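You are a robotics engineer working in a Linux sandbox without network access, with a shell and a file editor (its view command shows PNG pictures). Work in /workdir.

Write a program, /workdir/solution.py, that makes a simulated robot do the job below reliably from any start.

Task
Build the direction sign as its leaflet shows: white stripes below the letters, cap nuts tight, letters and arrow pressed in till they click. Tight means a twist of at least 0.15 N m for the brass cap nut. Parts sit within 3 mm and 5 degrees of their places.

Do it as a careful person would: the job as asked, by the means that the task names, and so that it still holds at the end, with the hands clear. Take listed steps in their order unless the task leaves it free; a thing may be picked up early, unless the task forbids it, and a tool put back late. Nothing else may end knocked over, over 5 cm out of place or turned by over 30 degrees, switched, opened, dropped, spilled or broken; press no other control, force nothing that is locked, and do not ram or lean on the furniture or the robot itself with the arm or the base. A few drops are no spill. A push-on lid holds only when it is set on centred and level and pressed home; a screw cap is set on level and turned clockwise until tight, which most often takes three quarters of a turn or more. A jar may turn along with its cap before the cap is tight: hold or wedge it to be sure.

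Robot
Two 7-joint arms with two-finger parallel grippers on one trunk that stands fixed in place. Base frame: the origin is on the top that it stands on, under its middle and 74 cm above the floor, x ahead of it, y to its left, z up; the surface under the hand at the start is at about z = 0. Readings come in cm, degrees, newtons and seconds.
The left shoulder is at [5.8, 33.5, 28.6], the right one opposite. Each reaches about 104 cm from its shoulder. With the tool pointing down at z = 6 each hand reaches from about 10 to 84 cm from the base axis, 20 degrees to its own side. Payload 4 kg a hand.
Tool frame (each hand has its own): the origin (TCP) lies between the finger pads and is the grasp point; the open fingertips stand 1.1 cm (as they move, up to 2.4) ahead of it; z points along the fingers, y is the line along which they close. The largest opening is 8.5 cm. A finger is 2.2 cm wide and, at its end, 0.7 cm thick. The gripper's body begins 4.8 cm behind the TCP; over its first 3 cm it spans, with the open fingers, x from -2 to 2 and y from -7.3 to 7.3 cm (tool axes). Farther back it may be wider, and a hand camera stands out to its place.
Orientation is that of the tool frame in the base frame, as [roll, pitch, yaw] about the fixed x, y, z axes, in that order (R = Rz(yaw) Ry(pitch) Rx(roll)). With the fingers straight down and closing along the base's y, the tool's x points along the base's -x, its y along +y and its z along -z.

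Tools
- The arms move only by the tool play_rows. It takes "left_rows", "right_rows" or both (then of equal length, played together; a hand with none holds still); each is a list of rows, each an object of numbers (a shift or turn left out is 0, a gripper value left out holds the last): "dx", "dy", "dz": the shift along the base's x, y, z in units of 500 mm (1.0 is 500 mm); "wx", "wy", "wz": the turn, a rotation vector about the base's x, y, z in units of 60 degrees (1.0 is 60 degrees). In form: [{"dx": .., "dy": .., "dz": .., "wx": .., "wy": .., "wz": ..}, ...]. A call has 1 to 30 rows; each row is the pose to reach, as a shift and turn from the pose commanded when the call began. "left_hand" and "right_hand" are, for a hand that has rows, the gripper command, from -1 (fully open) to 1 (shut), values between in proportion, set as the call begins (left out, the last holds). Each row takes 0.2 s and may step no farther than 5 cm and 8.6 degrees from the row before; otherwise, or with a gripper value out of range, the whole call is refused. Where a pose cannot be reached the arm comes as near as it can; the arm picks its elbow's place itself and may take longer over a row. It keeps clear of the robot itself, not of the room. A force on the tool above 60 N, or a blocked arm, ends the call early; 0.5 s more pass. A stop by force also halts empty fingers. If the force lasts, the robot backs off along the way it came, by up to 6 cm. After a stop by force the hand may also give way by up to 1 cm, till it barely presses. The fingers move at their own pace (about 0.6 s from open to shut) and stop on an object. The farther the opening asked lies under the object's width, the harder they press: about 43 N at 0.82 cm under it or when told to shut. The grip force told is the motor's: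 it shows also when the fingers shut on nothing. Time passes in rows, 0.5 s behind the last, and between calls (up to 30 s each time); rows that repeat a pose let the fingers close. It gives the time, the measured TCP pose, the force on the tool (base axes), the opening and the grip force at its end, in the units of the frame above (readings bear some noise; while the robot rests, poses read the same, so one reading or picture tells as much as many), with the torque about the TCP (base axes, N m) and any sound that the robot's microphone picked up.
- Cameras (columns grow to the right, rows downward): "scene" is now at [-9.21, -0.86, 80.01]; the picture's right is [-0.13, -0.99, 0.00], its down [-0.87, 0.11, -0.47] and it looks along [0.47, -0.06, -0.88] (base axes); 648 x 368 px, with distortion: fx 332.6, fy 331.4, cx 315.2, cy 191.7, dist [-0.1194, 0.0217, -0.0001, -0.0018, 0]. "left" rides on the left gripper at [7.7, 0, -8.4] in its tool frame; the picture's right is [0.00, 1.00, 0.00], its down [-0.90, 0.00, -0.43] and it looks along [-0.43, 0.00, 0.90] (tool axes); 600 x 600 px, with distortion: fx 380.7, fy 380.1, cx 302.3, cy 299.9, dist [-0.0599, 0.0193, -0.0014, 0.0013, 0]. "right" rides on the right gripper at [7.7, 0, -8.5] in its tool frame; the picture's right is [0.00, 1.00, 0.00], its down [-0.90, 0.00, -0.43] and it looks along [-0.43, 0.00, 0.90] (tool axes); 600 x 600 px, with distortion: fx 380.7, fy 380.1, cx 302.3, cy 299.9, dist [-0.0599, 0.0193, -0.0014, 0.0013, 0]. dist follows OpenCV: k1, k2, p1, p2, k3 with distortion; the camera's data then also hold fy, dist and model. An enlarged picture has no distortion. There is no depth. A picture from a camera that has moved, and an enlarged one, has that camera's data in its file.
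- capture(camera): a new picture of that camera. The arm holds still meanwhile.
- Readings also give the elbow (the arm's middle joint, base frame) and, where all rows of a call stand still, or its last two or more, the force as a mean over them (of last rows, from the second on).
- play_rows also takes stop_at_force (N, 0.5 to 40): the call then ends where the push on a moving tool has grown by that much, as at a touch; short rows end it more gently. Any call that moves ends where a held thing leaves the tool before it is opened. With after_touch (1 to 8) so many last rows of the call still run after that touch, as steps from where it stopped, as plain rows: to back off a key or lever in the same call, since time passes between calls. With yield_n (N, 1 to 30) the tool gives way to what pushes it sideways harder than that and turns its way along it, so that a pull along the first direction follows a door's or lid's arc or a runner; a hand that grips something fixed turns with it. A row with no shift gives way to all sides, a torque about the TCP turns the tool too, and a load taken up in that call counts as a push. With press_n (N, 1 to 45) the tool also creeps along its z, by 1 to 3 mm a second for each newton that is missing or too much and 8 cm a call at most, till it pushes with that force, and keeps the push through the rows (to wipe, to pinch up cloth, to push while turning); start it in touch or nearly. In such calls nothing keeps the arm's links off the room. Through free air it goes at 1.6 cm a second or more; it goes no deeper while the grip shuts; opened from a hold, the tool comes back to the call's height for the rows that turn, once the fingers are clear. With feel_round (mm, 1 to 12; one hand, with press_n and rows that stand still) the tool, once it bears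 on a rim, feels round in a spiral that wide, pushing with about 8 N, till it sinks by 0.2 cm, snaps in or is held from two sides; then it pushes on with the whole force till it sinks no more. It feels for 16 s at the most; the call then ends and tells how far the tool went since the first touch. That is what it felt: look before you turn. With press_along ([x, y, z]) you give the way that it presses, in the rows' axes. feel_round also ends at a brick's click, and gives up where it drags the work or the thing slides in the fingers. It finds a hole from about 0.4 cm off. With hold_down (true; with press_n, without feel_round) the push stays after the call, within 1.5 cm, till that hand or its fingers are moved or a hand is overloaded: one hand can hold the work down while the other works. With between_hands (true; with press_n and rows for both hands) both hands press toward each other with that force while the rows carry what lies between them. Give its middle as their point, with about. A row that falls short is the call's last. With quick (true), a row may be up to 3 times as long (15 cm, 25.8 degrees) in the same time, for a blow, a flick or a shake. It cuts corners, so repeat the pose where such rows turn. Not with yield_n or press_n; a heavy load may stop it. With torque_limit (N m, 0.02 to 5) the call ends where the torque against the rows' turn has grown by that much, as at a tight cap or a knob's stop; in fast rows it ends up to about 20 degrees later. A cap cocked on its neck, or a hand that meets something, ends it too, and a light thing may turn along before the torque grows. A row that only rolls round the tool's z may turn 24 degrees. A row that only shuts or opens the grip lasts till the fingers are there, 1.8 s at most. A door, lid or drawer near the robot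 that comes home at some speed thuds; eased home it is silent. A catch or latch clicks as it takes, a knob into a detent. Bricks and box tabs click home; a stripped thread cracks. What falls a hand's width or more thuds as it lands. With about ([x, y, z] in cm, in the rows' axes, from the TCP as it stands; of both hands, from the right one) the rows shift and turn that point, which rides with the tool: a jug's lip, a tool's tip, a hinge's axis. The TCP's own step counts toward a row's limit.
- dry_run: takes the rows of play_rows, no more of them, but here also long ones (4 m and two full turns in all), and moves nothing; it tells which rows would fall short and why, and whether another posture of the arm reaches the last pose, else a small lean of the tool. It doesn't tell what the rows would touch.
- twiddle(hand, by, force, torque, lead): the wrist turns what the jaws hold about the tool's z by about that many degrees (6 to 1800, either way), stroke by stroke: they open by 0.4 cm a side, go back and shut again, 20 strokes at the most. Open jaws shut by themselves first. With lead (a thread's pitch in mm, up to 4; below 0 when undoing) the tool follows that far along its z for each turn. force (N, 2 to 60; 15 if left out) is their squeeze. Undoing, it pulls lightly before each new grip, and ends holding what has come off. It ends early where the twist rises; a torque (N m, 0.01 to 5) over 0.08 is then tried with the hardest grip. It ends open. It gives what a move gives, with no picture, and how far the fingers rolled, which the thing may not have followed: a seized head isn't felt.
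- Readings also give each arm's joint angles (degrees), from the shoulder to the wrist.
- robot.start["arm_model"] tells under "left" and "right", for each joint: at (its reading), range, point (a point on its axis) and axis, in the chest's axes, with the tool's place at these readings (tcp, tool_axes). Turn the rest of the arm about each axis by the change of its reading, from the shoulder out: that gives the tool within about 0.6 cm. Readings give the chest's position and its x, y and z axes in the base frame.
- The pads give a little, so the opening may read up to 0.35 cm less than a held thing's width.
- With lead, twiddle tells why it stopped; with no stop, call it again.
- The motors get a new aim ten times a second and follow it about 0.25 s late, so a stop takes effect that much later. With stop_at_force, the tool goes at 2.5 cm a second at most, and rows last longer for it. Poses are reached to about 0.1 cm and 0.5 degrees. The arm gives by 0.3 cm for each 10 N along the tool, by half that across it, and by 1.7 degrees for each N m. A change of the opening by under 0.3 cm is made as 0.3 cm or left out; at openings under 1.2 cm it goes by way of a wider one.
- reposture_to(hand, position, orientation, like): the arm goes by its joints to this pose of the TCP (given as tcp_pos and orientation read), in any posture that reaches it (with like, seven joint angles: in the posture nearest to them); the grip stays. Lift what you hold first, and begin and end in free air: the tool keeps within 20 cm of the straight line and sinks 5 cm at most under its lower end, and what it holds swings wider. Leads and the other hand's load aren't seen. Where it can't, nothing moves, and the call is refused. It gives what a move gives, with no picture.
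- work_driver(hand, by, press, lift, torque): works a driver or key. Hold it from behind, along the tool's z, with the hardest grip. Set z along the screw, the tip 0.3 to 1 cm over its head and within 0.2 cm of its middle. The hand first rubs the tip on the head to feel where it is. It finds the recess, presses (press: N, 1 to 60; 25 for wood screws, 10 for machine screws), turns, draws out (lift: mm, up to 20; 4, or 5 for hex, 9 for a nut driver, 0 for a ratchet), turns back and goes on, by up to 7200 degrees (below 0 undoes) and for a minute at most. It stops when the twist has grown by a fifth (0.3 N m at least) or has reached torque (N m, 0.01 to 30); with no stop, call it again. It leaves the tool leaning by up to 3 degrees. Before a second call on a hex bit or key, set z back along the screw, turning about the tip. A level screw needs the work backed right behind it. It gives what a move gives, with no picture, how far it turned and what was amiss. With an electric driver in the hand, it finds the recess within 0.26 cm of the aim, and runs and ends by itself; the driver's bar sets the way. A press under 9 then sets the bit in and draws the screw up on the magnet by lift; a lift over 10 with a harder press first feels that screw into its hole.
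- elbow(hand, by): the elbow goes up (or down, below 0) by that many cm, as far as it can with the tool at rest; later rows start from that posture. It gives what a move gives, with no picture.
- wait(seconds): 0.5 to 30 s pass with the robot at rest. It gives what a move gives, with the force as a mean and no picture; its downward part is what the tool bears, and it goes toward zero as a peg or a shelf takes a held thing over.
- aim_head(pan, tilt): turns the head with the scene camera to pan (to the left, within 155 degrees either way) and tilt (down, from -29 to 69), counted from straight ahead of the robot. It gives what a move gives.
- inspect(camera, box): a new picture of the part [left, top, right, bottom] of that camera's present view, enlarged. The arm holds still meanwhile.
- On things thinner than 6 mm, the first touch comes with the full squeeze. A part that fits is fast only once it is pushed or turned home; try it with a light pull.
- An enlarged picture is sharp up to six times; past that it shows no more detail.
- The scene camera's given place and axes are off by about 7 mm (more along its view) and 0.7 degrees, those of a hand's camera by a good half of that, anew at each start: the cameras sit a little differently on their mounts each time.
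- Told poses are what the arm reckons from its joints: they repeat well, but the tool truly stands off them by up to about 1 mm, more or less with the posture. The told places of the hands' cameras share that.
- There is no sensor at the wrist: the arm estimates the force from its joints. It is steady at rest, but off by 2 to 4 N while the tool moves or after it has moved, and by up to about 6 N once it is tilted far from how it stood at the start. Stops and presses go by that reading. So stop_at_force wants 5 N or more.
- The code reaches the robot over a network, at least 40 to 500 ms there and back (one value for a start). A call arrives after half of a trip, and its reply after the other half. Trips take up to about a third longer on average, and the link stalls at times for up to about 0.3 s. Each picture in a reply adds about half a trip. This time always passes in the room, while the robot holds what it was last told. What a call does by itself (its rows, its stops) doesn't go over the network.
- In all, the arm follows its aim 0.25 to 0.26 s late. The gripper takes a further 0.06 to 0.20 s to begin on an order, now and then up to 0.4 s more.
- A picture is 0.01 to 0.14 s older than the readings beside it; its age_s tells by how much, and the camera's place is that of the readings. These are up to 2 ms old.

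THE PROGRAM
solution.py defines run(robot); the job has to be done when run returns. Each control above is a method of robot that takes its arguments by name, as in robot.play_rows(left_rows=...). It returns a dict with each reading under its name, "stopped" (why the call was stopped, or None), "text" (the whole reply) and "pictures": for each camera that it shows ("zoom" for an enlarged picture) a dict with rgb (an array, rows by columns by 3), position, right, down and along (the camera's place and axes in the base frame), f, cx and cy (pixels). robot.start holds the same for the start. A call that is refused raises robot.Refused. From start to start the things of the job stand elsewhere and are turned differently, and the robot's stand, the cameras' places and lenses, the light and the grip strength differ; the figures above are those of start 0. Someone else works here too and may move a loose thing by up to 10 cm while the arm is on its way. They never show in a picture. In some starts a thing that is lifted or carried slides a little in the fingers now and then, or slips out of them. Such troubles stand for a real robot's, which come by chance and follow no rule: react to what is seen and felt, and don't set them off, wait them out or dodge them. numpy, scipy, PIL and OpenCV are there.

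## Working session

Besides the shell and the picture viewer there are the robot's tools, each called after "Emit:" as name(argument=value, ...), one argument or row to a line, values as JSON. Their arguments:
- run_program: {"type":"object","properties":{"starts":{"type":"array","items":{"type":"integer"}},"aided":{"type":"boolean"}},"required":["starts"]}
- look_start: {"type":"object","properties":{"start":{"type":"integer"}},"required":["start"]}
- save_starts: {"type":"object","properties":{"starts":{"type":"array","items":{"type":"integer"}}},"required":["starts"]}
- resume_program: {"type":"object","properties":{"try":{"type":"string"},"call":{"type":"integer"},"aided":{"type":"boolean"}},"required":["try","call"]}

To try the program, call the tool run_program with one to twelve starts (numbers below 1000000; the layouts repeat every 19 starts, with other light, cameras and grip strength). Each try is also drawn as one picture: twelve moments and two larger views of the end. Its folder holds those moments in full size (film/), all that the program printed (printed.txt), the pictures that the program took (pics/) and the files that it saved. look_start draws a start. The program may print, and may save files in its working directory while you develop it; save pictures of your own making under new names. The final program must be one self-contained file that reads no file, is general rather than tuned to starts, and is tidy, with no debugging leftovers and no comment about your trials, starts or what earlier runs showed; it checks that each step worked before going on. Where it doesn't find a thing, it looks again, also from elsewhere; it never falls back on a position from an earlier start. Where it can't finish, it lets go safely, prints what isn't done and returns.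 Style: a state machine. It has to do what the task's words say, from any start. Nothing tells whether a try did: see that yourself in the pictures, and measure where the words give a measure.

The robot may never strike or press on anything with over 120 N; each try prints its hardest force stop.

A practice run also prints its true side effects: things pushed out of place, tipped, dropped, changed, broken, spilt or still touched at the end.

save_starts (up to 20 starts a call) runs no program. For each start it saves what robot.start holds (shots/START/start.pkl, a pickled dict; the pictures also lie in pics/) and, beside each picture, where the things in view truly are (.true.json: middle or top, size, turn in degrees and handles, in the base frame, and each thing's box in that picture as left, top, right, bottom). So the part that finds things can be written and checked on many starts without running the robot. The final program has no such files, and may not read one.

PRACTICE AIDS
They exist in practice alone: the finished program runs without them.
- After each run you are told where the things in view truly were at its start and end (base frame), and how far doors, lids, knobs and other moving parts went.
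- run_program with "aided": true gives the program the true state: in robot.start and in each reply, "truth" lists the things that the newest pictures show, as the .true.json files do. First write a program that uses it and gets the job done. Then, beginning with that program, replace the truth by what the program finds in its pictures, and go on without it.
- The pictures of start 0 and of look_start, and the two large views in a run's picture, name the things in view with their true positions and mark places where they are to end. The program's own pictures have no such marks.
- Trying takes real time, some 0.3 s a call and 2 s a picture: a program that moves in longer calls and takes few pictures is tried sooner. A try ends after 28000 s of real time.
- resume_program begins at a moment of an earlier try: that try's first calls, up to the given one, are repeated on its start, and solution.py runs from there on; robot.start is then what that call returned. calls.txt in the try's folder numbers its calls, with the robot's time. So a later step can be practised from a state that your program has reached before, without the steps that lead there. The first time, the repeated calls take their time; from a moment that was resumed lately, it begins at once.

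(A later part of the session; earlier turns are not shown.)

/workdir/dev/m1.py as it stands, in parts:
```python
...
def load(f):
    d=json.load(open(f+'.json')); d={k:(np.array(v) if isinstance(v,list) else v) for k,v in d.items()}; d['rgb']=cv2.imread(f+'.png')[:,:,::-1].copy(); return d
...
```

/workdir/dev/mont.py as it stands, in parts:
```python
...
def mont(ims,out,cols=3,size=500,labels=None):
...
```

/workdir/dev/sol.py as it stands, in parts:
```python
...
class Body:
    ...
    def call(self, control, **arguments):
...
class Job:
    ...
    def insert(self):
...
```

```bash
cd /workdir && cat src/62_small.py src/70_eyes.py
```

```text
# ---------------------------------------------------------------- finding the small parts

def colour_of(kind):
    return "brass" if kind == "nut" else "white"


def dull_sides(kind, frame):
    """Whether a white part's sides may take on the table's colour."""
    return kind == "barrel" or on_edge(kind, frame)


def resting_places(part, frame, eye, bench):
    """The poses along the line of sight in which a part rests on the table, on a thing or with its pins in a thing."""
    ray = unit(apply(frame, part.shape.middle) - eye)
    points = apply(frame, part.shape.edges[:, :3])
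    steps = -points[:, 2].min() / ray[2] - np.arange(0, 7, 0.1)
    gaps = bench.gap(points + steps[:, None, None] * ray, part, 0.5)
    rests = [steps[0]] * bool(gaps[0].min() > -0.45)
    upright = part.kind in LETTERS and frame[2, 2] > 0.99
    for bearing in (gaps, gaps[:, :len(part.shape.prisms[0].edges)])[:1 + upright]:
        touching = np.flatnonzero(bearing[:-1].min(axis=1) < 0)
        if len(touching) and (touching[-1] > 3 or not rests):
            rests.append(steps[touching[-1]] - 0.05)
    places = [pose(ray * step) @ frame for step in rests]
    return [place for place in places if not upright or bench.pins_sunk(part.shape, place) < 0.45]


def stable_near(kind, frame):
    """The stable poses, with the middle in the same place, that a part's pose is not far from."""
    middle, poses = apply(frame, SHAPES[kind].middle), []
    for way in LYING[kind][0] + LYING[kind][2]:
        up = frame[:3, :3] @ way[2, :3]
        if angle_between(up, UP) < 35:
            poses.append(pose(middle) @ spin(*unit(np.cross(up, UP)) * angle_between(up, UP)) @ pose(-middle) @ frame)
    return poses


class Spotter:
    """Looks for small parts in one picture."""

    def __init__(self, picture, bench, room, low, high):
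        self.picture, self.bench = picture, bench
        self.riddles = []       # colours and middles of the patches that no part explains well
        self.plan = plan = Plan(picture, low, high, 1.0, 8)
        self.open = plan.visible & room.on_table(plan.cells, -2) & (room.gap(plan.cells) > -2.5)
        outside = plan.refined(picture.inside(picture.project(plan.coarse), 4)) < 0.6
        self.border = cv2.dilate(outside.astype(np.uint8), np.ones((7, 7)), borderValue=1) > 0
        dark = ~plan.clear_of([(part.shape, part.frame) for part in bench.loose if part.kind in ROW_ACROSS] + bench.sign(), 0.3)
        table = table_cells(plan, room, ~dark)
        if table.sum() < 200:
            self.open[:] = False
            table = ~self.open
        colours = plan.unlike(table)
        white = likeness("white", *colours) * np.where(dark, ramp(colours[2], -0.35, -0.1), ramp(colours[2], -1.1, -0.8))
        brass = cv2.morphologyEx(likeness("nut", *colours), cv2.MORPH_CLOSE, np.ones((9, 9)))
        self.evidence = {"white": white.astype(np.float32), "brass": brass.astype(np.float32)}
        for part in bench.loose + bench.fitted() + bench.studs():
            if part.kind in ROW_ACROSS:
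                self.explain(SHAPES["stripe"], part.frame)
            else:
                self.explain(part.shape, part.frame)

    def outline(self, shape, frame, top=False):
        """The cells that a part covers, or its upper faces alone, as a small mask and the place of its corner."""
        points = shape.skin[shape.gap(shape.skin + 0.2 * frame[2, :3]) > 0.03] if top else shape.skin
        pixels = np.round(self.plan.pixels(apply(frame, points))).astype(int)
        corner = pixels.min(axis=0) - 1
        mask = np.zeros(pixels.max(axis=0)[::-1] - corner[::-1] + 2, np.uint8)
        mask[pixels[:, 1] - corner[1], pixels[:, 0] - corner[0]] = 1
        return cv2.morphologyEx(mask, cv2.MORPH_CLOSE, np.ones((3, 3)), borderValue=0), corner

    def cells(self, shape, frame, top=False):
        mask, corner = self.outline(shape, frame, top)
        return cv2.warpAffine(mask, np.float32([(1, 0, corner[0]), (0, 1, corner[1])]), self.open.shape[::-1])

    def explain(self, shape, frame):
        covered = cv2.dilate(self.cells(shape, frame), np.ones((7, 7))) > 0
        for evidence in self.evidence.values():
            evidence[covered] = np.minimum(evidence[covered], 0.45)

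    def blobs(self):
        """Middles and colours of the patches that nothing explains and that show as a whole, the largest first."""
        found = []
        for colour, evidence in self.evidence.items():
            mask = cv2.morphologyEx((evidence > 0.5).astype(np.uint8), cv2.MORPH_OPEN, np.ones((4, 4)))
            count, labels, stats, middles = cv2.connectedComponentsWithStats(mask)
            for k in range(1, count):
                area = stats[k, cv2.CC_STAT_AREA] / self.plan.scale ** 2
                if 1.2 < area < 70 and self.open[labels == k].mean() > 0.6 and not self.border[labels == k].any():
                    found.append((area, colour, stats[k, :4], self.plan.places(middles[k])))
        return sorted(found, key=lambda blob: -blob[0])

    def guesses(self, kinds, colour, box, middle, rarity):
        """Poses whose outlines match a patch, the best first."""
        left, top = np.maximum(box[:2] - 14, 0)
        window = 2 * self.evidence[colour][top:box[1] + box[3] + 14, left:box[0] + box[2] + 14] - 1
        window = cv2.copyMakeBorder(window, *[24] * 4, cv2.BORDER_CONSTANT, value=-1)
        found = []
        for kind in kinds:
            for way in LYING[kind][rarity]:
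                for yaw in (0,) if kind in ROUND and not rarity else range(0, 360, 12):
                    frame = pose(middle * (1, 1, 0)) @ spin(z=yaw) @ way
                    for top_only in {on_edge(kind, frame), dull_sides(kind, frame)}:
                        mask, corner = self.outline(SHAPES[kind], frame, top_only)
                        if mask.shape[0] <= window.shape[0] and mask.shape[1] <= window.shape[1]:
                            _, score, _, pixel = cv2.minMaxLoc(cv2.matchTemplate(window, mask.astype(np.float32), cv2.TM_CCORR))
                            moved = (np.array(pixel) + (left - 24, top - 24) - corner) / self.plan.scale
                            found.append((score, kind, shift(*moved) @ frame))
        chosen = []
        for score, kind, frame in sorted(found, key=lambda guess: -guess[0]):
            alike = [other for name, other in chosen if name == kind]
            if len(alike) < (3, 3, 5)[rarity] and not any(np.linalg.norm(twist_between(other, same)[3:]) < 30
                                          for other in alike for same in equivalents(kind, frame)):
                chosen.append((kind, frame))
                if len(chosen) == (5, 5, 10)[rarity]:
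                    break
        return chosen

    def judged(self, kind, frame, patch, leaning, weight):
        """A part fitted to the picture; its worth tells how well it explains a patch, from 0 to 1."""
        part, (area, colour) = Part(kind, frame, 0.0), patch[:2]
        reaches, eye = (0.2, 0.13, 0.08, 0.05, 0.03), self.picture.eye
        fits = [fit(part.shape, guess, [self.picture], (1, 1, 0.3, 15, 15, 30), reaches) if leaning
                else fit_lying(part.shape, guess, [self.picture], reaches) for guess in resting_places(part, frame, eye, self.bench)]
        frame, edges = max(fits, key=lambda way: way[1] - 0.03 * apply(way[0], part.shape.middle)[2], default=(frame, 0))
        part.frame = min(resting_places(part, frame, eye, self.bench), key=lambda place: distance(place, frame), default=frame)
        filled = self.evidence[colour][(self.cells(part.shape, frame) > 0) & self.open]
        lit = self.evidence[colour][(self.cells(part.shape, frame, dull_sides(kind, frame)) > 0) & self.open]
        full = min(1.0, lit.sum() / max(len(lit), 1) / (0.9 if kind in LETTERS else 0.7))
        DEBUG("   judge", kind, part.middle.round(1), round(heading(frame)), round(angle_between(frame[:3, 2], UP)), round(edges, 2), round(full, 2), np.sum(filled > .5) / 64, level=3)
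        share = min(1.0, np.sum(filled > 0.5) / self.plan.scale ** 2 / area)
        points = apply(part.frame, part.shape.edges[:, :3])
        if leaning and share > 0.8 and not (self.bench.gap(points, part) < np.minimum(points[:, 2] - 0.01, 0.4)).any():
            weight *= 0.8       # there is nothing to lean on
        if edges > (0.3 if kind == "barrel" else 0.45) and full > 0.6:
            part.worth = weight * edges * full ** 2 * share
        return part

    def identify(self, kinds, patch, expected):
        """The part that explains a patch best, or None. Rarer ways to lie are tried only if the usual ones fit badly."""
        tried, best = [], None
        if expected and expected.kind in kinds and np.linalg.norm(expected.middle - patch[3]) < 2:
            tried.append(self.judged(expected.kind, expected.frame, patch, False, 0.95))
        for rarity, weight in enumerate((1, 0.9, 0.7)):
            for kind, frame in self.guesses(kinds, *patch[1:], rarity):
                tried.append(self.judged(kind, frame, patch, rarity == 1, weight))
                if tried[-1].worth > 0.85:
                    return tried[-1]
            best = max(tried, key=lambda part: part.worth, default=None)
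            if best and best.kind in LETTERS and rarity < 2:
                tried += [self.judged(best.kind, frame, patch, False, weight) for frame in stable_near(best.kind, best.frame)]
                tried.append(self.judged(best.kind, best.frame, patch, True, 0.9))
                best = max(tried, key=lambda part: part.worth)
            if best and best.worth > 0.55:
                break
        return best if best and best.worth > 0.22 else None

    def parts(self, kinds, expected=None):
        """The parts of these kinds that the picture shows, apart from the ones explained before."""
        found, hopeless = [], []
        while True:
            blobs = [blob for blob in self.blobs() if not any(np.array_equal(blob[2], box) for box in hopeless)]
            if not blobs:
                return found
            _, colour, box, _ = blobs[0]
            DEBUG("  blob", colour, blobs[0][3].round(1), round(blobs[0][0], 1), level=2)
            best = self.identify([kind for kind in kinds if colour_of(kind) == colour], blobs[0], expected)
            DEBUG("  ->", best and (best.kind, round(best.worth, 2)), level=2)
            if not best or best.worth < SURE:
                self.riddles.append((colour, blobs[0][3]))
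            if best:
                found.append(best)
                self.explain(best.shape, best.frame)
            else:
                hopeless.append(box)

# ---------------------------------------------------------------- looking

# The furniture, from the middle of the wooden board that is screwed to the table.
TABLE_CORNERS = ((-42.6, -93.5), (37.7, 32.0))
RESTS = {"green": (0.4, -62.0), "blue": (0.4, -71.0)}
# Yaw, tilt, distance and step aside of the views from which a hand camera is calibrated.
CALIBRATION_VIEWS = [(0, 13, 40, 0)] + [(*view, aside) for view in ((0, 13, 30), (60, -8, 26), (125, 24, 27), (10, 34, 24), (-55, -8, 28), (-120, 20, 25))
                                        for aside in (-9, 9)]
HEAD_AIMS = ((-10, 66), (-25, 60), (10, 60), (-10, 50))


class Eyes:
    """Keeps the bench and the room up to date from pictures."""

    def __init__(self, body, bench):
        self.body, self.bench, self.room = body, bench, body.room
        self.grid = self.unseen = None
        self.riddles = []       # colours and places of the patches that were not made out
        self.refuted = []       # parts that were thought to be seen, but are not there

    def wide_views(self):
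        """Pictures from the head with the arms out of the way, one aim after the other."""
        for hand in HANDS:
            self.body.park(hand)
        for pan, tilt in HEAD_AIMS:
            self.body.aim_head(pan, tilt)
            yield self.body.picture("scene")

    def find_room(self):
        first = self.body.covered(copy.copy(self.body.cameras["scene"].first))
        for picture in itertools.chain([first], self.wide_views()):
            board = find_large("board", picture, Room(), (-5, -90), (80, 80))
            if board is not None:
                self.set_board(board)
                self.room.leaflet = find_leaflet(picture, self.room)
                if self.room.leaflet is not None:
                    return
        raise Trouble("the wooden board and the leaflet were not found")

    def set_board(self, frame):
        self.room.table = tuple(frame[:2, 3] + corner for corner in TABLE_CORNERS)
        self.bench.fixtures = [Part("board", frame)] + [Part("rest", shift(*frame[:2, 3] + place)) for place in RESTS.values()]

    def find_plate(self):
        slats = [part.kind for part in self.bench.built if part.kind in ROW_ACROSS]
        for picture in self.wide_views():
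            frame = find_large("plate", picture, self.room, *self.room.table, slats)
            if frame is not None:
                self.set_plate(frame)
                return
        raise Trouble("the backplate was not found")

    def set_plate(self, frame):
        """The plate looks the same both ways round: it keeps the way that it had, or is read from the robot's side."""
        way = self.bench.plate.frame[:3, 0] if self.bench.plate else (0.2, -1, 0)
        level = shift(*frame[:2, 3]) @ spin(z=heading(frame))
        self.bench.plate = Part("plate", level if level[:3, 0] @ way > 0 else level @ spin(z=180))

    def set_slats(self, picture, low, high):
        """Finds the loose slats anew that a picture shows between two corners. The head sees them only roughly."""
        for colour in ROW_ACROSS:
            frame = find_large(colour, picture, self.room, low, high) if self.bench.free_seats(colour) else None
            if frame is None or picture.camera.name == "scene" and any(
                    angle_between(known.frame[:3, 3] - picture.eye, frame[:3, 3] - picture.eye) < 1 for known in self.bench.of_kind(colour)):
                continue
            ray, sunk = frame[:3, 3] - picture.eye, min(frame[2, 3], 0)
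            self.bench.loose = [part for part in self.bench.loose if part.kind != colour] + [Part(colour, pose(-sunk * ray / ray[2]) @ frame)]

    def hand_view(self, hand, point, away, yaws, tilts, aside=0.0):
        """Goes to the first of the viewpoints that the hand reaches with ease; tells whether there was one."""
        options = []
        for yaw, tilt in itertools.product(yaws, tilts):
            tool = self.body.viewpoint(hand, point, away, yaw, tilt) @ shift(y=aside)
            posture, cost = self.body.reach(hand, [tool], TRAVEL_FLOOR)
            view = posture is not None and self.body.foreseen(hand, tool, posture)
            if view and view.shows(point[None]).all() and view.shows(0.75 * point[None] + 0.25 * view.eye, grow=2).all():
                options.append((cost + 0.05 * len(options), hand, tool))
                if cost < 1 and self.go_to_any(options[-1:]):
                    return True
        return self.go_to_any(options) is not None

    def go_to_any(self, options):
        """Takes a hand to the cheapest of some poses that it finds a way to; returns that hand, or None."""
        for _, hand, tool in sorted(options, key=lambda option: option[0])[:4]:
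            with contextlib.suppress(NoWay):
                self.body.travel(hand, tool)
                return hand
        return None

    def calibrate(self, hand, kinds, middle):
        """Finds the hand camera's true place from views of large things from several sides; returns those things."""
        camera = self.body.cameras[hand]
        outward = math.degrees(math.atan2(*(middle - self.body.arms[hand].shoulder)[1::-1]))
        for _ in range(3):
            pictures = []
            for yaw, tilt, away, aside in CALIBRATION_VIEWS:
                yaws, tilts = outward + yaw * np.array([1, 0.8, 0.6, 0.4]), (tilt, (tilt + 13) / 2, 13)
                if self.hand_view(hand, middle, away, yaws, tilts, aside):
                    pictures.append(self.body.picture(hand))
            camera.correction, camera.offsets = np.eye(4), np.zeros(7)
            parts = [Part(kind, find_large(kind, first, self.room, middle[:2] - 32, middle[:2] + 32)) for kind in kinds for first in pictures[:1]]
            parts = [part for part in parts if part.frame is not None]
            if not parts:
                continue
            levels = [shift(*part.frame[:2, 3], REST_TOP * (part.kind in RESTS)) @ spin(z=heading(part.frame)) for part in parts]
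            frames = adjust([(part.shape, level, np.array(ON_LEVEL)) for part, level in zip(parts, levels)], pictures,
                            (0.8, 0.6, 0.4, 0.3, 0.2, 0.13, 0.08, 0.05, 0.04, 0.03), camera)
            parts = [Part(part.kind, frame) for part, frame in zip(parts, frames)]
            shares = [max(support(part.shape, part.frame, [picture]) for part in parts) for picture in pictures]
            DEBUG("calibrated", hand, twist_between(np.eye(4), camera.correction), camera.offsets.round(2), [part.frame[:3, 3].round(2).tolist() for part in parts], np.round(shares, 2))
            if len(pictures) >= 7 and min(shares) > 0.4:
                return parts
            middle = np.mean([part.middle for part in parts], axis=0)
        raise Trouble(f"the {hand} camera could not be calibrated")

    def calibrate_head(self, anchors):
        """Finds the head camera's true place from large things whose poses the hand cameras have given."""
        camera, wide = self.body.cameras["scene"], next(self.wide_views())
        camera.correction = np.eye(4)
        points, pixels = [], []
        for part in anchors:
            seen = find_large(part.kind, wide, self.room, part.middle[:2] - 22, part.middle[:2] + 22)
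            if seen is not None and distance(seen, part.frame) < 6:
                corners = part.shape.corners[part.shape.corners[:, 2] > 0]
                points.append(apply(part.frame, corners))
                pixels.append(wide.project(apply(seen if seen[:3, 0] @ part.frame[:3, 0] > 0 else seen @ spin(z=180), corners)))

        def misfit(twist):
            camera.correction = twisted(np.eye(4), twist)
            return np.concatenate([twist / 0.7] + [(wide.project(known) - shown).ravel() for known, shown in zip(points, pixels)])

        misfit(least_squares(misfit, np.zeros(6), loss="soft_l1").x)
        DEBUG("head", len(points), twist_between(np.eye(4), camera.correction), np.abs(misfit(twist_between(np.eye(4), camera.correction))[6:]).max(initial=0).round(2))

    def tiles(self):
        """Enlarged pictures from the head that cover the table."""
        wide = next(self.wide_views())
        pixels = wide.project(self.grid)
        size = np.array(wide.rgb.shape[1::-1])
        pixels = pixels[wide.shows(self.grid)]
        low, high, tile = np.maximum(pixels.min(axis=0) - 8, 0), np.minimum(pixels.max(axis=0) + 8, size), size // 3
        counts = np.ceil((high - low - 32) / (tile - 32)).astype(int)
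        corners = itertools.product(*(np.linspace(low[k], high[k] - tile[k], counts[k]) for k in (0, 1)))
        return [self.body.picture("scene", (*corner, *(corner + tile))) for corner in map(np.array, corners)
                if (box_gap(pixels, corner + 10, corner + tile - 10) < 0).any()]

    def set_up(self):
        """Finds the room, calibrates the cameras and finds the parts."""
        self.find_room()
        board, = self.calibrate("left", ["board"], self.bench.fixtures[0].middle)
        self.set_board(board.frame)
        self.bench.loose = self.calibrate("right", list(RESTS), board.middle + (*np.mean(list(RESTS.values()), axis=0), 0))
        self.calibrate_head([board] + self.bench.loose)
        x, y = np.meshgrid(*(np.arange(low + 2, high - 1, 2.0) for low, high in zip(*self.room.table)))
        grid = np.c_[x.ravel(), y.ravel(), np.ones(x.size)]
        near = np.min([np.linalg.norm(grid[:, :2] - arm.shoulder[:2], axis=1) for arm in self.body.arms.values()], axis=0)
        self.grid = grid[(near < 80) & (near > 5) & (np.linalg.norm(grid[:, :2], axis=1) > 5) & (self.room.gap(grid) > -1)]
        self.survey()

    def survey(self):
        """Looks over the whole table from the head."""
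        self.find_plate()
        wide = next(self.wide_views())
        wide.cover = []
        leaflet = find_leaflet(wide, self.room)
        self.room.leaflet = self.room.leaflet if leaflet is None else leaflet
        self.set_slats(self.body.covered(wide), *self.room.table)
        self.unseen = np.ones(len(self.grid), bool)
        done = [part for part in self.bench.loose if part.studied]
        for picture in self.tiles():
            done += self.update(picture, keep=done)

    def update(self, picture, middle=None, radius=40.0, keep=(), expected=None):
        """Finds the small parts anew that a picture shows in full, round a point; returns them."""
        shown = self.grid[picture.shows(self.grid)]
        if middle is not None:
            shown = shown[np.abs(shown - middle)[:, :2].max(axis=1) < radius]
        if len(shown) < 4:
            return []
        low, high = shown[:, :2].min(axis=0) - 3, shown[:, :2].max(axis=0) + 3
        ring = np.pad(circle(1, corners=10), ((0, 0), (0, 1)))

        def in_view(points, margin):
            round_about = (points[:, None] + margin * ring).reshape(-1, 3)
            clear = picture.shows(round_about, grow=0.5) & (box_gap(round_about[:, :2], low, high) < 0)
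            return clear.reshape(len(points), -1).all(axis=1)

        self.bench.loose = [part for part in self.bench.loose if part.kind not in KIT or part in keep
                            or not in_view(part.middle[None], part.shape.radius + 0.8)[0]]
        spotter = Spotter(picture, self.bench, self.room, low, high)
        found = [part for part in spotter.parts(self.bench.wanted(), expected) if part.worth > SURE or not any(
            other.kind == part.kind and np.linalg.norm(other.middle - part.middle) < 3 for other in self.refuted)]
        self.riddles = [riddle for riddle in self.riddles if not in_view(riddle[1][None], 3.0)[0]] + spotter.riddles
        self.bench.loose += found
        self.unseen &= ~in_view(self.grid, 3.0)
        DEBUG("seen", picture.camera.name, *[(part.kind, part.middle.round(1).tolist(), round(part.worth, 2)) for part in found])
        return found

    def riddles_round(self, point, kind, radius=math.inf):
        """The places near a point where a part of a kind may lie that was not made out, well apart, the nearest first."""
        chosen = []
        for colour, place in sorted(self.riddles, key=lambda riddle: np.linalg.norm(riddle[1] - point)):
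            if (kind in KIT and colour == colour_of(kind) and np.linalg.norm((place - point)[:2]) < radius
                    and all(np.linalg.norm(place - other) > 6 for other in chosen)):
                chosen.append(place)
        return chosen

    def search(self, kind):
        """Looks with the hand cameras at the unseen places until a part of the kind is found."""
        for _ in range(40):
            if self.bench.of_kind(kind) or not self.unseen.any():
                break
            cells = self.grid[self.unseen]
            weights = np.exp(-0.5 * (np.linalg.norm(cells - self.bench.plate.middle, axis=1) / 30) ** 2)
            crowd = np.exp(-0.5 * np.sum((cells[:, None] - cells) ** 2, axis=2) / 3 ** 2) @ weights
            target = cells[crowd.argmax()]
            options = []
            for hand, yaw, tilt in itertools.product(HANDS, range(0, 360, 45), (13, -15, 35)):
                tool = self.body.viewpoint(hand, target, 32, yaw, tilt)
                posture, cost = self.body.reach(hand, [tool], TRAVEL_FLOOR)
                if posture is not None:
                    shown = self.body.foreseen(hand, tool, posture).shows(cells, grow=2.5)
                    shown &= np.linalg.norm(cells - target, axis=1) < 20
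                    cost += np.abs(posture - self.body.posture(hand)).max() / 100
                    options += [(-weights[shown].sum() / (6 + cost), hand, tool)] * bool(shown[crowd.argmax()])
            hand = self.go_to_any(options)
            if hand:
                picture = self.body.picture(hand)
                if kind in ROW_ACROSS:
                    self.set_slats(picture, target[:2] - 35, target[:2] + 35)
                self.update(picture, target, 26, keep=[part for part in self.bench.loose if part.worth > SURE])
            self.unseen &= np.linalg.norm(self.grid - target, axis=1) > 4
        return self.bench.of_kind(kind)
```

```bash
cd /workdir && cat src/75_watching.py src/64_fallen.py
```

```text
# ---------------------------------------------------------------- looking at the work

IN_SEAT = (0.06, 0.06, 0.005, 0.02, 0.02, 0.2)         # the play of a part in its seat


class Watcher:
    """Finds single parts and the sign exactly, with the hand cameras."""

    def __init__(self, eyes):
        self.eyes, self.body, self.bench = eyes, eyes.body, eyes.bench

    def view_from_above(self, point, away, hand, yaw):
        """Brings a camera over a point, that of the given hand if it can; returns the hand."""
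        for hand in (hand, HANDS[hand == "left"]):
            if self.eyes.hand_view(hand, point, away, yaw + np.array([0, 30, -30, 60, -60, 90, -90, 135, -135, 180]), (20, 5, 35, -15)):
                return hand
        raise NoWay("no camera gets a view of the place")

    def hunt(self, kind, hand):
        """The loose parts of a kind. If none is known, looks where no picture has shown the table, then over the
        whole table from the head, and at last everywhere from close by; each time also at what was not made out."""
        eyes, tried = self.eyes, []
        for effort in range(3):
            if effort == 1:
                eyes.survey()
            eyes.unseen |= effort == 2
            eyes.search(kind)
            for place in eyes.riddles_round(self.bench.plate.middle, kind):
                if not self.bench.of_kind(kind) and all(np.linalg.norm(place - other) > 5 for other in tried):
                    tried.append(place)
                    with contextlib.suppress(NoWay):
                        self.find_again(Part(kind, pose(place), 0.0), hand, 0, looks=1)
            if self.bench.of_kind(kind):
                break
        return self.bench.of_kind(kind)

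    def find_again(self, part, hand, yaw, looks=2):
        """Looks at a loose part and its neighbours anew; returns the part, or None, and the picture."""
        self.bench.loose = [other for other in self.bench.loose if other is not part]
        slat, studied = part.kind in ROW_ACROSS, []
        for away, radius, round_by in (((42, 32, 0), (46, 32, 60)) if slat else ((24, 9, 0), (36, 17, 45)))[:looks]:
            hand = self.view_from_above(part.middle, away, hand, yaw + round_by)
            picture = self.body.view_of(hand, part.middle, radius)
            if slat:
                self.eyes.set_slats(picture, part.middle[:2] - radius, part.middle[:2] + radius)
            else:
                self.eyes.update(picture, part.middle, radius, expected=part)
            again = self.bench.nearest(part, radius)
            if not slat and (again is None or again.worth < SURE or part.failures):
                for place in ([again.middle] if again else []) + self.eyes.riddles_round(part.middle, part.kind, radius):
                    if all(np.linalg.norm((place - other)[:2]) > 6 for other in studied):
                        studied.append(place)
                        self.study(part.kind, place, hand, picture)
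                        again = self.bench.nearest(part, radius + STUDY_RADIUS)
                        if again and again.worth > SURE:
                            break
            if again:
                again.failures = part.failures
                if self.bench.seat_of(again) is not None and lies_on_face(part.kind, again.frame, picture):
                    again.frame = turned_over(part.kind, again.frame)
                return again, picture
        return None, None

    def study(self, kind, place, hand, picture):
        """Looks at a place from several sides, for a part that the picture from above may not have made out."""
        body, bench, pictures = self.body, self.bench, [picture]
        point, along = np.r_[place[:2], 2.5], heading(bench.plate.frame)
        yaws = along + 90 * round((yaw_of(body.tool(hand)) - along) / 90) + np.array([0, 25, -25])
        for quarter, tilt in itertools.product((0, 90), (45, -19)):
            if any(self.eyes.hand_view(hand, point, 26, yaws + quarter + half, (lean, 0.6 * lean + 5)) for half, lean in ((0, tilt), (180, 26 - tilt))):
                pictures.append(body.view_of(hand, point, STUDY_RADIUS + 3))
        near = [part for part in bench.loose if part.kind in KIT and np.linalg.norm(part.middle - point) < STUDY_RADIUS]
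        hunches = [part for part in near if part.kind == kind and (part.worth < SURE or np.linalg.norm(part.middle - place) < 1)]
        bench.loose = [part for part in bench.loose if part not in hunches and (part not in near or part.worth > SURE)]
        found = Study(kind, pictures, bench, body.room, point).part([part.frame for part in hunches])
        if found:
            bench.loose += [found] + [part for part in near if part not in bench.loose + hunches and np.linalg.norm(part.middle - found.middle) > 4]
        else:
            self.eyes.refuted += [part for part in hunches if part.worth < SURE and len(pictures) > 2]
            bench.loose += [part for part in near if part not in bench.loose + self.eyes.refuted]

    def refine(self, hand, part, frame, earlier):
        """The pose of a loose part from an earlier picture and a new one, or None if it has moved."""
        shape, cover = part.shape, self.bench.things(part)
        pictures = [earlier, self.body.view_of(hand, part.middle, shape.radius + 1.2)]
        freedom = (0.5, 0.5, 0.2, 1, 1, 0.1) if part.kind in ROUND else (0.5, 0.5, 0.1, 0.3, 0.3, 2)
        stable = []
        if part.kind in LETTERS:
            freedom, stable = (0.5, 0.5, 0.3, 8, 8, 8), stable_near(part.kind, frame)
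        if part.kind in ROW_ACROSS:
            stable = [shift(*frame[:2, 3], level) @ spin(z=heading(frame)) for level in (0, REST_TOP) if abs(frame[2, 3] - level) < 0.6]
        over = [place for way in look_alikes(part.kind, frame) for place in resting_places(part, way, earlier.eye, self.bench)]
        stable, over = ([fit_lying(shape, guess, pictures, COARSE_TO_FINE, cover, 0.3)[0] for guess in ways] for ways in (stable, over))
        ways = stable + over + [fit(shape, guess, pictures, freedom, COARSE_TO_FINE[1:], cover)[0] for guess in [frame] + stable]
        merits = np.array([merit(shape, way, pictures, cover) for way in ways])
        merits[:len(stable)] += 0.08 * np.abs(merits[:len(stable)])
        merits[len(stable):len(stable + over)] -= 10
        on_face = lies_on_face(part.kind, ways[merits.argmax()], pictures[1])
        if on_face is not None:
            merits -= [1000 * ((way[2, 2] < 0) != on_face) for way in ways]
        found = ways[merits.argmax()]
        shares = [support(shape, found, [picture], cover, reach) for picture, reach in zip(pictures, (0.1, 0.03))]
        if shares[1] < 0.6:
            closer, share = fit_lying(shape, found, pictures[1:], COARSE_TO_FINE[1:], cover)
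            if share > 0.7 and distance(closer, found) < 0.5:
                found, shares = closer, [share]
        DEBUG("refined", part.kind, apply(found, shape.middle), twist_between(frame, found).round(2), np.round(shares, 2), merits.round(), len(stable), len(over), "tilt", round(angle_between(found[:3, 2], UP)))
        DEBUG_PIC("refine", pictures[1], [(shape, found)], cover)
        return found if min(shares) > 0.45 else None

    def in_hand(self, hand, part, held, picture):
        """How a part lies in the fingers, in the tool frame, or None. It may have slid or swung between them."""
        tool, shape = self.body.tool(hand), part.shape
        pinched = np.abs(held[1, :3]) > 0.7
        freedom = np.r_[np.where(pinched, 0.05, 0.5), np.where(pinched, 6, 0.5)]
        found, share = fit(shape, tool @ held, [picture], freedom, COARSE_TO_FINE[2:])
        if share < 0.8 or distance(found, tool @ held) > 0.05:
            best = merit(shape, found, [picture])
            best += 0.08 * abs(best)
            pivot = shift(z=finger_reach(self.body.opening(hand)) - 0.5)
            for x, z, angle in itertools.product((0, -0.45, 0.45), (0, 0.35, 0.7, -0.35), (0, -12, 12)):
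                guess = tool @ shift(x, 0, z) @ pivot @ spin(y=angle) @ inverse(pivot) @ held
                other = fit(shape, guess, [picture], freedom, COARSE_TO_FINE[1:])
                worth = merit(shape, other[0], [picture])
                if worth > best:
                    (found, share), best = other, worth
        DEBUG("in hand", part.kind, twist_between(tool @ held, found).round(3), round(share, 2), "opening", self.body.opening(hand))
        DEBUG_PIC("hand", picture, [(shape, found)])
        return inverse(tool) @ found if share > 0.5 else None

    def locate_sign(self, pictures, reaches=COARSE_TO_FINE):
        """Fits the plate with what is built on it to the pictures; tells whether they bear that out."""
        bench, sign = self.bench, self.bench.whole_sign()
        cover = [(part.shape, part.frame) for part in bench.fixtures + bench.loose]
        guess = shift(*bench.plate.frame[:2, 3]) @ spin(z=heading(bench.plate.frame))
        frame, share = fit(sign, guess, pictures, LEVEL, reaches, cover)
        firm = firm_support(sign, frame, pictures, cover)
        DEBUG("plate", frame[:3, 3], round(heading(frame), 2), twist_between(bench.plate.frame, frame).round(3), round(share, 2), round(firm, 2))
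        DEBUG_PIC("plate", pictures[-1], [(sign, frame)], cover)
        if firm > 0.35:
            bench.plate.frame = frame
        return firm > 0.35

    def find_sign(self, hand):
        """Finds the sign from above; if it has been moved, from the head first. Returns the hand that looked."""
        for _ in range(2):
            hand = self.view_from_above(self.bench.plate.middle, 34, hand, yaw_of(self.body.tool(hand)))
            picture = self.body.picture(hand)
            if self.locate_sign([picture], (0.8, 0.6, 0.4) + COARSE_TO_FINE):
                return hand, picture
            self.eyes.find_plate()
        raise Trouble("the sign does not look as it should")

    def locate_seat(self, kind, seat, pictures):
        """The pose of a seat, from the stud or the slat that forms it."""
        goal = self.bench.plate.frame @ seat
        if kind in ROW_ACROSS:
            return goal
        name, base = ("stud", shift(*seat[:2, 3])) if kind in ROUND else (LETTERS[kind][0], seats(LETTERS[kind][0])[0])
        cover = [(part.shape, part.frame) for part in self.bench.fitted() if part.kind != name]
        guess = self.bench.plate.frame @ base
        found, share = fit(SHAPES[name], guess, pictures, IN_SEAT, COARSE_TO_FINE[3:], cover)
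        DEBUG("seat", name, twist_between(guess, found).round(3), round(share, 2))
        DEBUG_PIC("seat", pictures[-1], [(SHAPES[name], found)], cover)
        return found @ inverse(guess) @ goal

    def seated(self, hand, kind, seat):
        """How high a part stands above its seat, or None if the hand camera does not show it in place."""
        bench, shape = self.bench, SHAPES[kind]
        frame = bench.plate.frame @ seat
        picture = self.body.view_of(hand, apply(frame, shape.middle), shape.radius + 3)
        sign, cover = bench.whole_sign(), [(shape, frame), (shape, frame @ shift(z=0.5))]
        plate, share = fit(sign, bench.plate.frame, [picture], (0.2, 0.2, 0.005, 0.01, 0.01, 0.2), cover=cover)
        if share > 0.35:
            bench.plate.frame = plate
        frame = bench.plate.frame @ seat
        tilt, cover = 3 if kind in LETTERS else 0.3, [(sign, bench.plate.frame)]
        fits = [fit(shape, frame @ shift(z=height), [picture], (0.03, 0.03, 0.5, tilt, tilt, 0.5), COARSE_TO_FINE[1:], cover)
                for height in (0, 0.3, 0.6)]
        found, share = max(fits, key=lambda way: merit(shape, way[0], [picture], cover))
        off = inverse(frame) @ found
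        DEBUG("seated", kind, twist_between(frame, found).round(3), round(share, 2), bench.plate.frame[:3, 3], round(heading(bench.plate.frame), 2))
        DEBUG_PIC("seated", picture, [(shape, found), (sign, bench.plate.frame)], cover)
        return off[2, 3] if share > 0.5 and in_place(kind, off) and not wrong_side_up(kind, found, picture, cover) else None

    def shows_built(self, picture, part):
        """Whether a picture of the whole sign bears out a part that has been built in."""
        frame = self.bench.plate.frame @ part.frame
        cover = [(other.shape, other.frame) for other in self.bench.fitted() if distance(other.frame, frame) > 0.1]
        found, share = fit(part.shape, frame, [picture], (0.05, 0.05, 0.02, 0.3, 0.3, 0.5), COARSE_TO_FINE[2:], cover)
        DEBUG("review", part.kind, twist_between(frame, found).round(2), round(share, 2))
        return share > 0.5 and distance(found, frame) < 0.25

# ---------------------------------------------------------------- finding a part that has fallen any way up

STUDY_RADIUS = 10.0
PIN_CONTRAST = 0.02


def lies_on_face(kind, frame, picture, up=UP):
    """Whether a picture shows pins on the upper side of a flat letter at a pose; None if it cannot tell."""
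    if kind not in LETTERS or kind == "I" or abs(frame[:3, 2] @ up) < 0.7:
        return None
    frame = frame if frame[:3, 2] @ up < 0 else turned_over(kind, frame)
    disc = np.concatenate([circle(radius, corners=16) for radius in (0.08, 0.16, 0.24, 0.32)])
    plane, contrasts = np.c_[disc, np.ones(len(disc))], []
    for pin in LETTERS[kind][2]:
        points = apply(frame, np.c_[disc + pin, np.zeros(len(disc))])
        if picture.shows(points).all():
            blur = max(0.5, 0.03 * picture.scale(points[0]))
            light = np.log(picture.sample(picture.project(points)[None], blur)[0].mean(axis=1) + 8)
            contrasts.append(np.std(light - plane @ np.linalg.lstsq(plane, light, rcond=None)[0]))
    return min(contrasts) > PIN_CONTRAST if contrasts else None


def wrong_side_up(kind, frame, picture, cover):
    """Whether a picture shows the pins of a letter that was taken to stand on them."""
    if kind != "I":
        return bool(lies_on_face(kind, frame, picture))
    upright, *rolled = (merit(SHAPES[kind], turned_over(kind, frame, angle), [picture], cover) for angle in (0, *turns_alike(kind)))
    return max(rolled) > upright + 15


def lattice(*axes):
    return np.stack(np.meshgrid(*axes), axis=-1).reshape(-1, len(axes))


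def attitudes(kind):
    """Poses, with the middle in the origin, that are spread over all the ways in which a part can lie."""
    heights, angles = np.linspace(-0.995, 0.995, 130), np.arange(130) * math.pi * (3 - math.sqrt(5))
    if kind in ROUND:
        heights, angles = np.cos(np.linspace(0, math.pi, 13)), np.zeros(13)
    downs = np.c_[np.sqrt(1 - heights ** 2)[:, None] * np.c_[np.cos(angles), np.sin(angles)], heights]
    rests = [pose((0, 0, 0), resting(SHAPES[kind], down)[:3, :3]) @ pose(-SHAPES[kind].middle) for down in downs]
    return [spin(z=yaw) @ rest for rest in rests for yaw in range(0, 360, 18)]


class Study:
    """Looks for a part of one kind, round a point, in pictures from several sides."""

    def __init__(self, kind, pictures, bench, room, point):
        self.kind, self.shape, self.pictures, self.bench = kind, SHAPES[kind], pictures, bench
        spotters = [Spotter(picture, bench, room, point[:2] - STUDY_RADIUS - 8, point[:2] + STUDY_RADIUS + 8) for picture in pictures]
        self.spotters = [spotter for spotter in spotters if spotter.open.any()] or spotters
        self.votes = [((2 * spotter.evidence[colour_of(kind)] - 1) * spotter.open).astype(np.float32)
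                      for spotter in self.spotters]
        self.points = lattice(*[np.arange(-STUDY_RADIUS, STUDY_RADIUS, 0.35)] * 2, np.arange(0.3, 8, 0.35)) + point * (1, 1, 0)

    def lumps(self):
        """Middles of the places that most pictures show in the part's colour, the largest first."""
        votes = np.mean([map_coordinates(votes, spotter.plan.pixels(self.points).T[::-1], order=1)
                         for votes, spotter in zip(self.votes, self.spotters)], axis=0)
        points = self.points[votes > 0.35]
        points = points[self.bench.gap(points) > 0] if len(points) else points
        for _ in range(4):
            if len(points) < 15:
                return
            tree = cKDTree(points)
            near = np.linalg.norm(points - points[tree.query_ball_point(points, 1.2, return_length=True).argmax()], axis=1) < self.shape.radius + 1
            DEBUG("  lump", points[near].mean(axis=0).round(1), near.sum(), level=2)
            yield points[near].mean(axis=0)
            points = points[~near]

    def guesses(self, middle, count=14):
        """The poses near a point whose outlines match the pictures best."""
        places = middle + lattice(*[np.arange(-1.6, 1.7, 0.2)] * 2, np.arange(-2.4, 1.9, 0.3))
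        places = places[self.bench.gap(places) > 0]
        views, found = [], []
        for votes, spotter in zip(self.votes, self.spotters):
            centre = np.round(spotter.plan.pixels(middle)).astype(int)
            window = cv2.getRectSubPix(votes, (121, 121), tuple(map(float, centre)))
            views.append((spotter, window, np.round(spotter.plan.pixels(places) - spotter.plan.pixels(middle)).astype(int) - centre + 60))
        for attitude in attitudes(self.kind):
            scores = np.zeros(len(places))
            for spotter, window, moved in views:
                mask, corner = spotter.outline(self.shape, pose(middle) @ attitude)
                matches = cv2.matchTemplate(window, mask.astype(np.float32), cv2.TM_CCORR)
                scores += matches[tuple(np.clip(moved + corner, 0, np.array(matches.shape[::-1]) - 1).T[::-1])]
            found.append((scores.max(), pose(places[scores.argmax()]) @ attitude))
        chosen = []
        for _, frame in sorted(found, key=lambda guess: -guess[0]):
            if self.sunk(frame) < 1 and not any(np.linalg.norm(twist_between(other, same)[3:]) < 25
                                                for other in chosen for same in equivalents(self.kind, frame)):
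                chosen.append(frame)
                if len(chosen) == count:
                    break
        return chosen

    def sunk(self, frame):
        """How deep the part would be in other things."""
        return max(0.0, -self.bench.gap(apply(frame, self.shape.prisms[0].edges[:, :3])).min(), self.bench.pins_sunk(self.shape, frame))

    def fitted(self, guess):
        """The merit, the pose and the edges' support of a fit."""
        cover = self.bench.things()
        frame, share = fit(self.shape, guess, self.pictures, (1, 1, 1, 30, 30, 30), (0.4, 0.3) + COARSE_TO_FINE[:-1], cover)
        DEBUG("   study", apply(frame, self.shape.middle).round(1), round(heading(frame)), round(angle_between(frame[:3, 2], UP)), round(share, 2), round(merit(self.shape, frame, self.pictures, cover)), round(self.sunk(frame), 2), level=3)
        return merit(self.shape, frame, self.pictures, cover) - 1000 * max(self.sunk(frame) - 0.3, 0), frame, share

    def pins_contradict(self, frame):
        """Whether most pictures that face a flat side of a letter show its pins where there should be none, or the reverse."""
        ups = [unit(picture.eye - frame[:3, 3]) for picture in self.pictures]
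        views = [(lies_on_face(self.kind, frame, picture, up), frame[:3, 2] @ up < 0) for picture, up in zip(self.pictures, ups)]
        DEBUG("   pins", views, level=2)
        return sum(1 if seen != expected else -1 for seen, expected in views if seen is not None) > 0

    def part(self, hunches):
        """The part as it lies, or None. The hunches are poses that it may have."""
        fits = [self.fitted(frame) for frame in hunches]
        for middle in itertools.chain(self.lumps(), [None]):
            fits += [self.fitted(guess) for guess in self.guesses(middle)] if middle is not None else []
            if not fits:
                continue
            _, frame, _ = max(fits, key=lambda way: way[0])
            fits += [self.fitted(turned_over(self.kind, frame, angle)) for angle in turns_alike(self.kind)]
            _, frame, share = max(fits, key=lambda way: way[0])
            if self.pins_contradict(frame):
                _, frame, share = self.fitted(turned_over(self.kind, frame))
            DEBUG("studied", self.kind, middle if middle is None else middle.round(1), apply(frame, self.shape.middle).round(2), round(heading(frame)), round(angle_between(frame[:3, 2], UP)), round(share, 2), sorted(round(way[0]) for way in fits)[::-1][:6])
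            if share > SURE:
                DEBUG; [DEBUG_PIC(f"study{k}", picture, [(self.shape, frame)], self.bench.things()) for k, picture in enumerate(self.pictures)]
                return Part(self.kind, frame, share, studied=True)
        return None
```

```bash
cd /workdir && cat > dev/P <<'E'
#!/usr/bin/env python3
# P run call... : montage of the pictures taken at these calls (a-b = range), with the camera's place
import sys,cv2,glob,os,json
sys.path.insert(0,'/workdir/dev'); from mont import mont
d='/workdir/runs/'+sys.argv[1]
pc=[int(l.split()[0]) for l in open(d+'/calls.txt') if l.split()[-1] in('capture','inspect')]
fs=[f for f in sorted(glob.glob(d+'/pics/*.png'),key=lambda f:int(os.path.basename(f).split('_')[0])) if not os.path.basename(f).startswith('000')]
F=dict(zip(pc,fs)); want=[]
for a in sys.argv[2:]:
    lo,_,hi=a.partition('-'); want+=[c for c in pc if int(lo)<=c<=int(hi or lo)]
print(len(pc),len(fs),want)
mont([cv2.imread(F[c])[:,:,::-1] for c in want],'/workdir/view/a.png',cols=int(os.environ.get('C',4)),size=int(os.environ.get('S',380)),labels=[f"{c} {[round(x) for x in json.load(open(F[c][:-3]+'json'))['position']]}" for c in want])
E
chmod +x dev/P; C=5 S=320 dev/P 030_start104 98-139
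```

```text
370 370 [98, 107, 109, 112, 114, 122, 125, 127, 130, 133, 137, 139]
```

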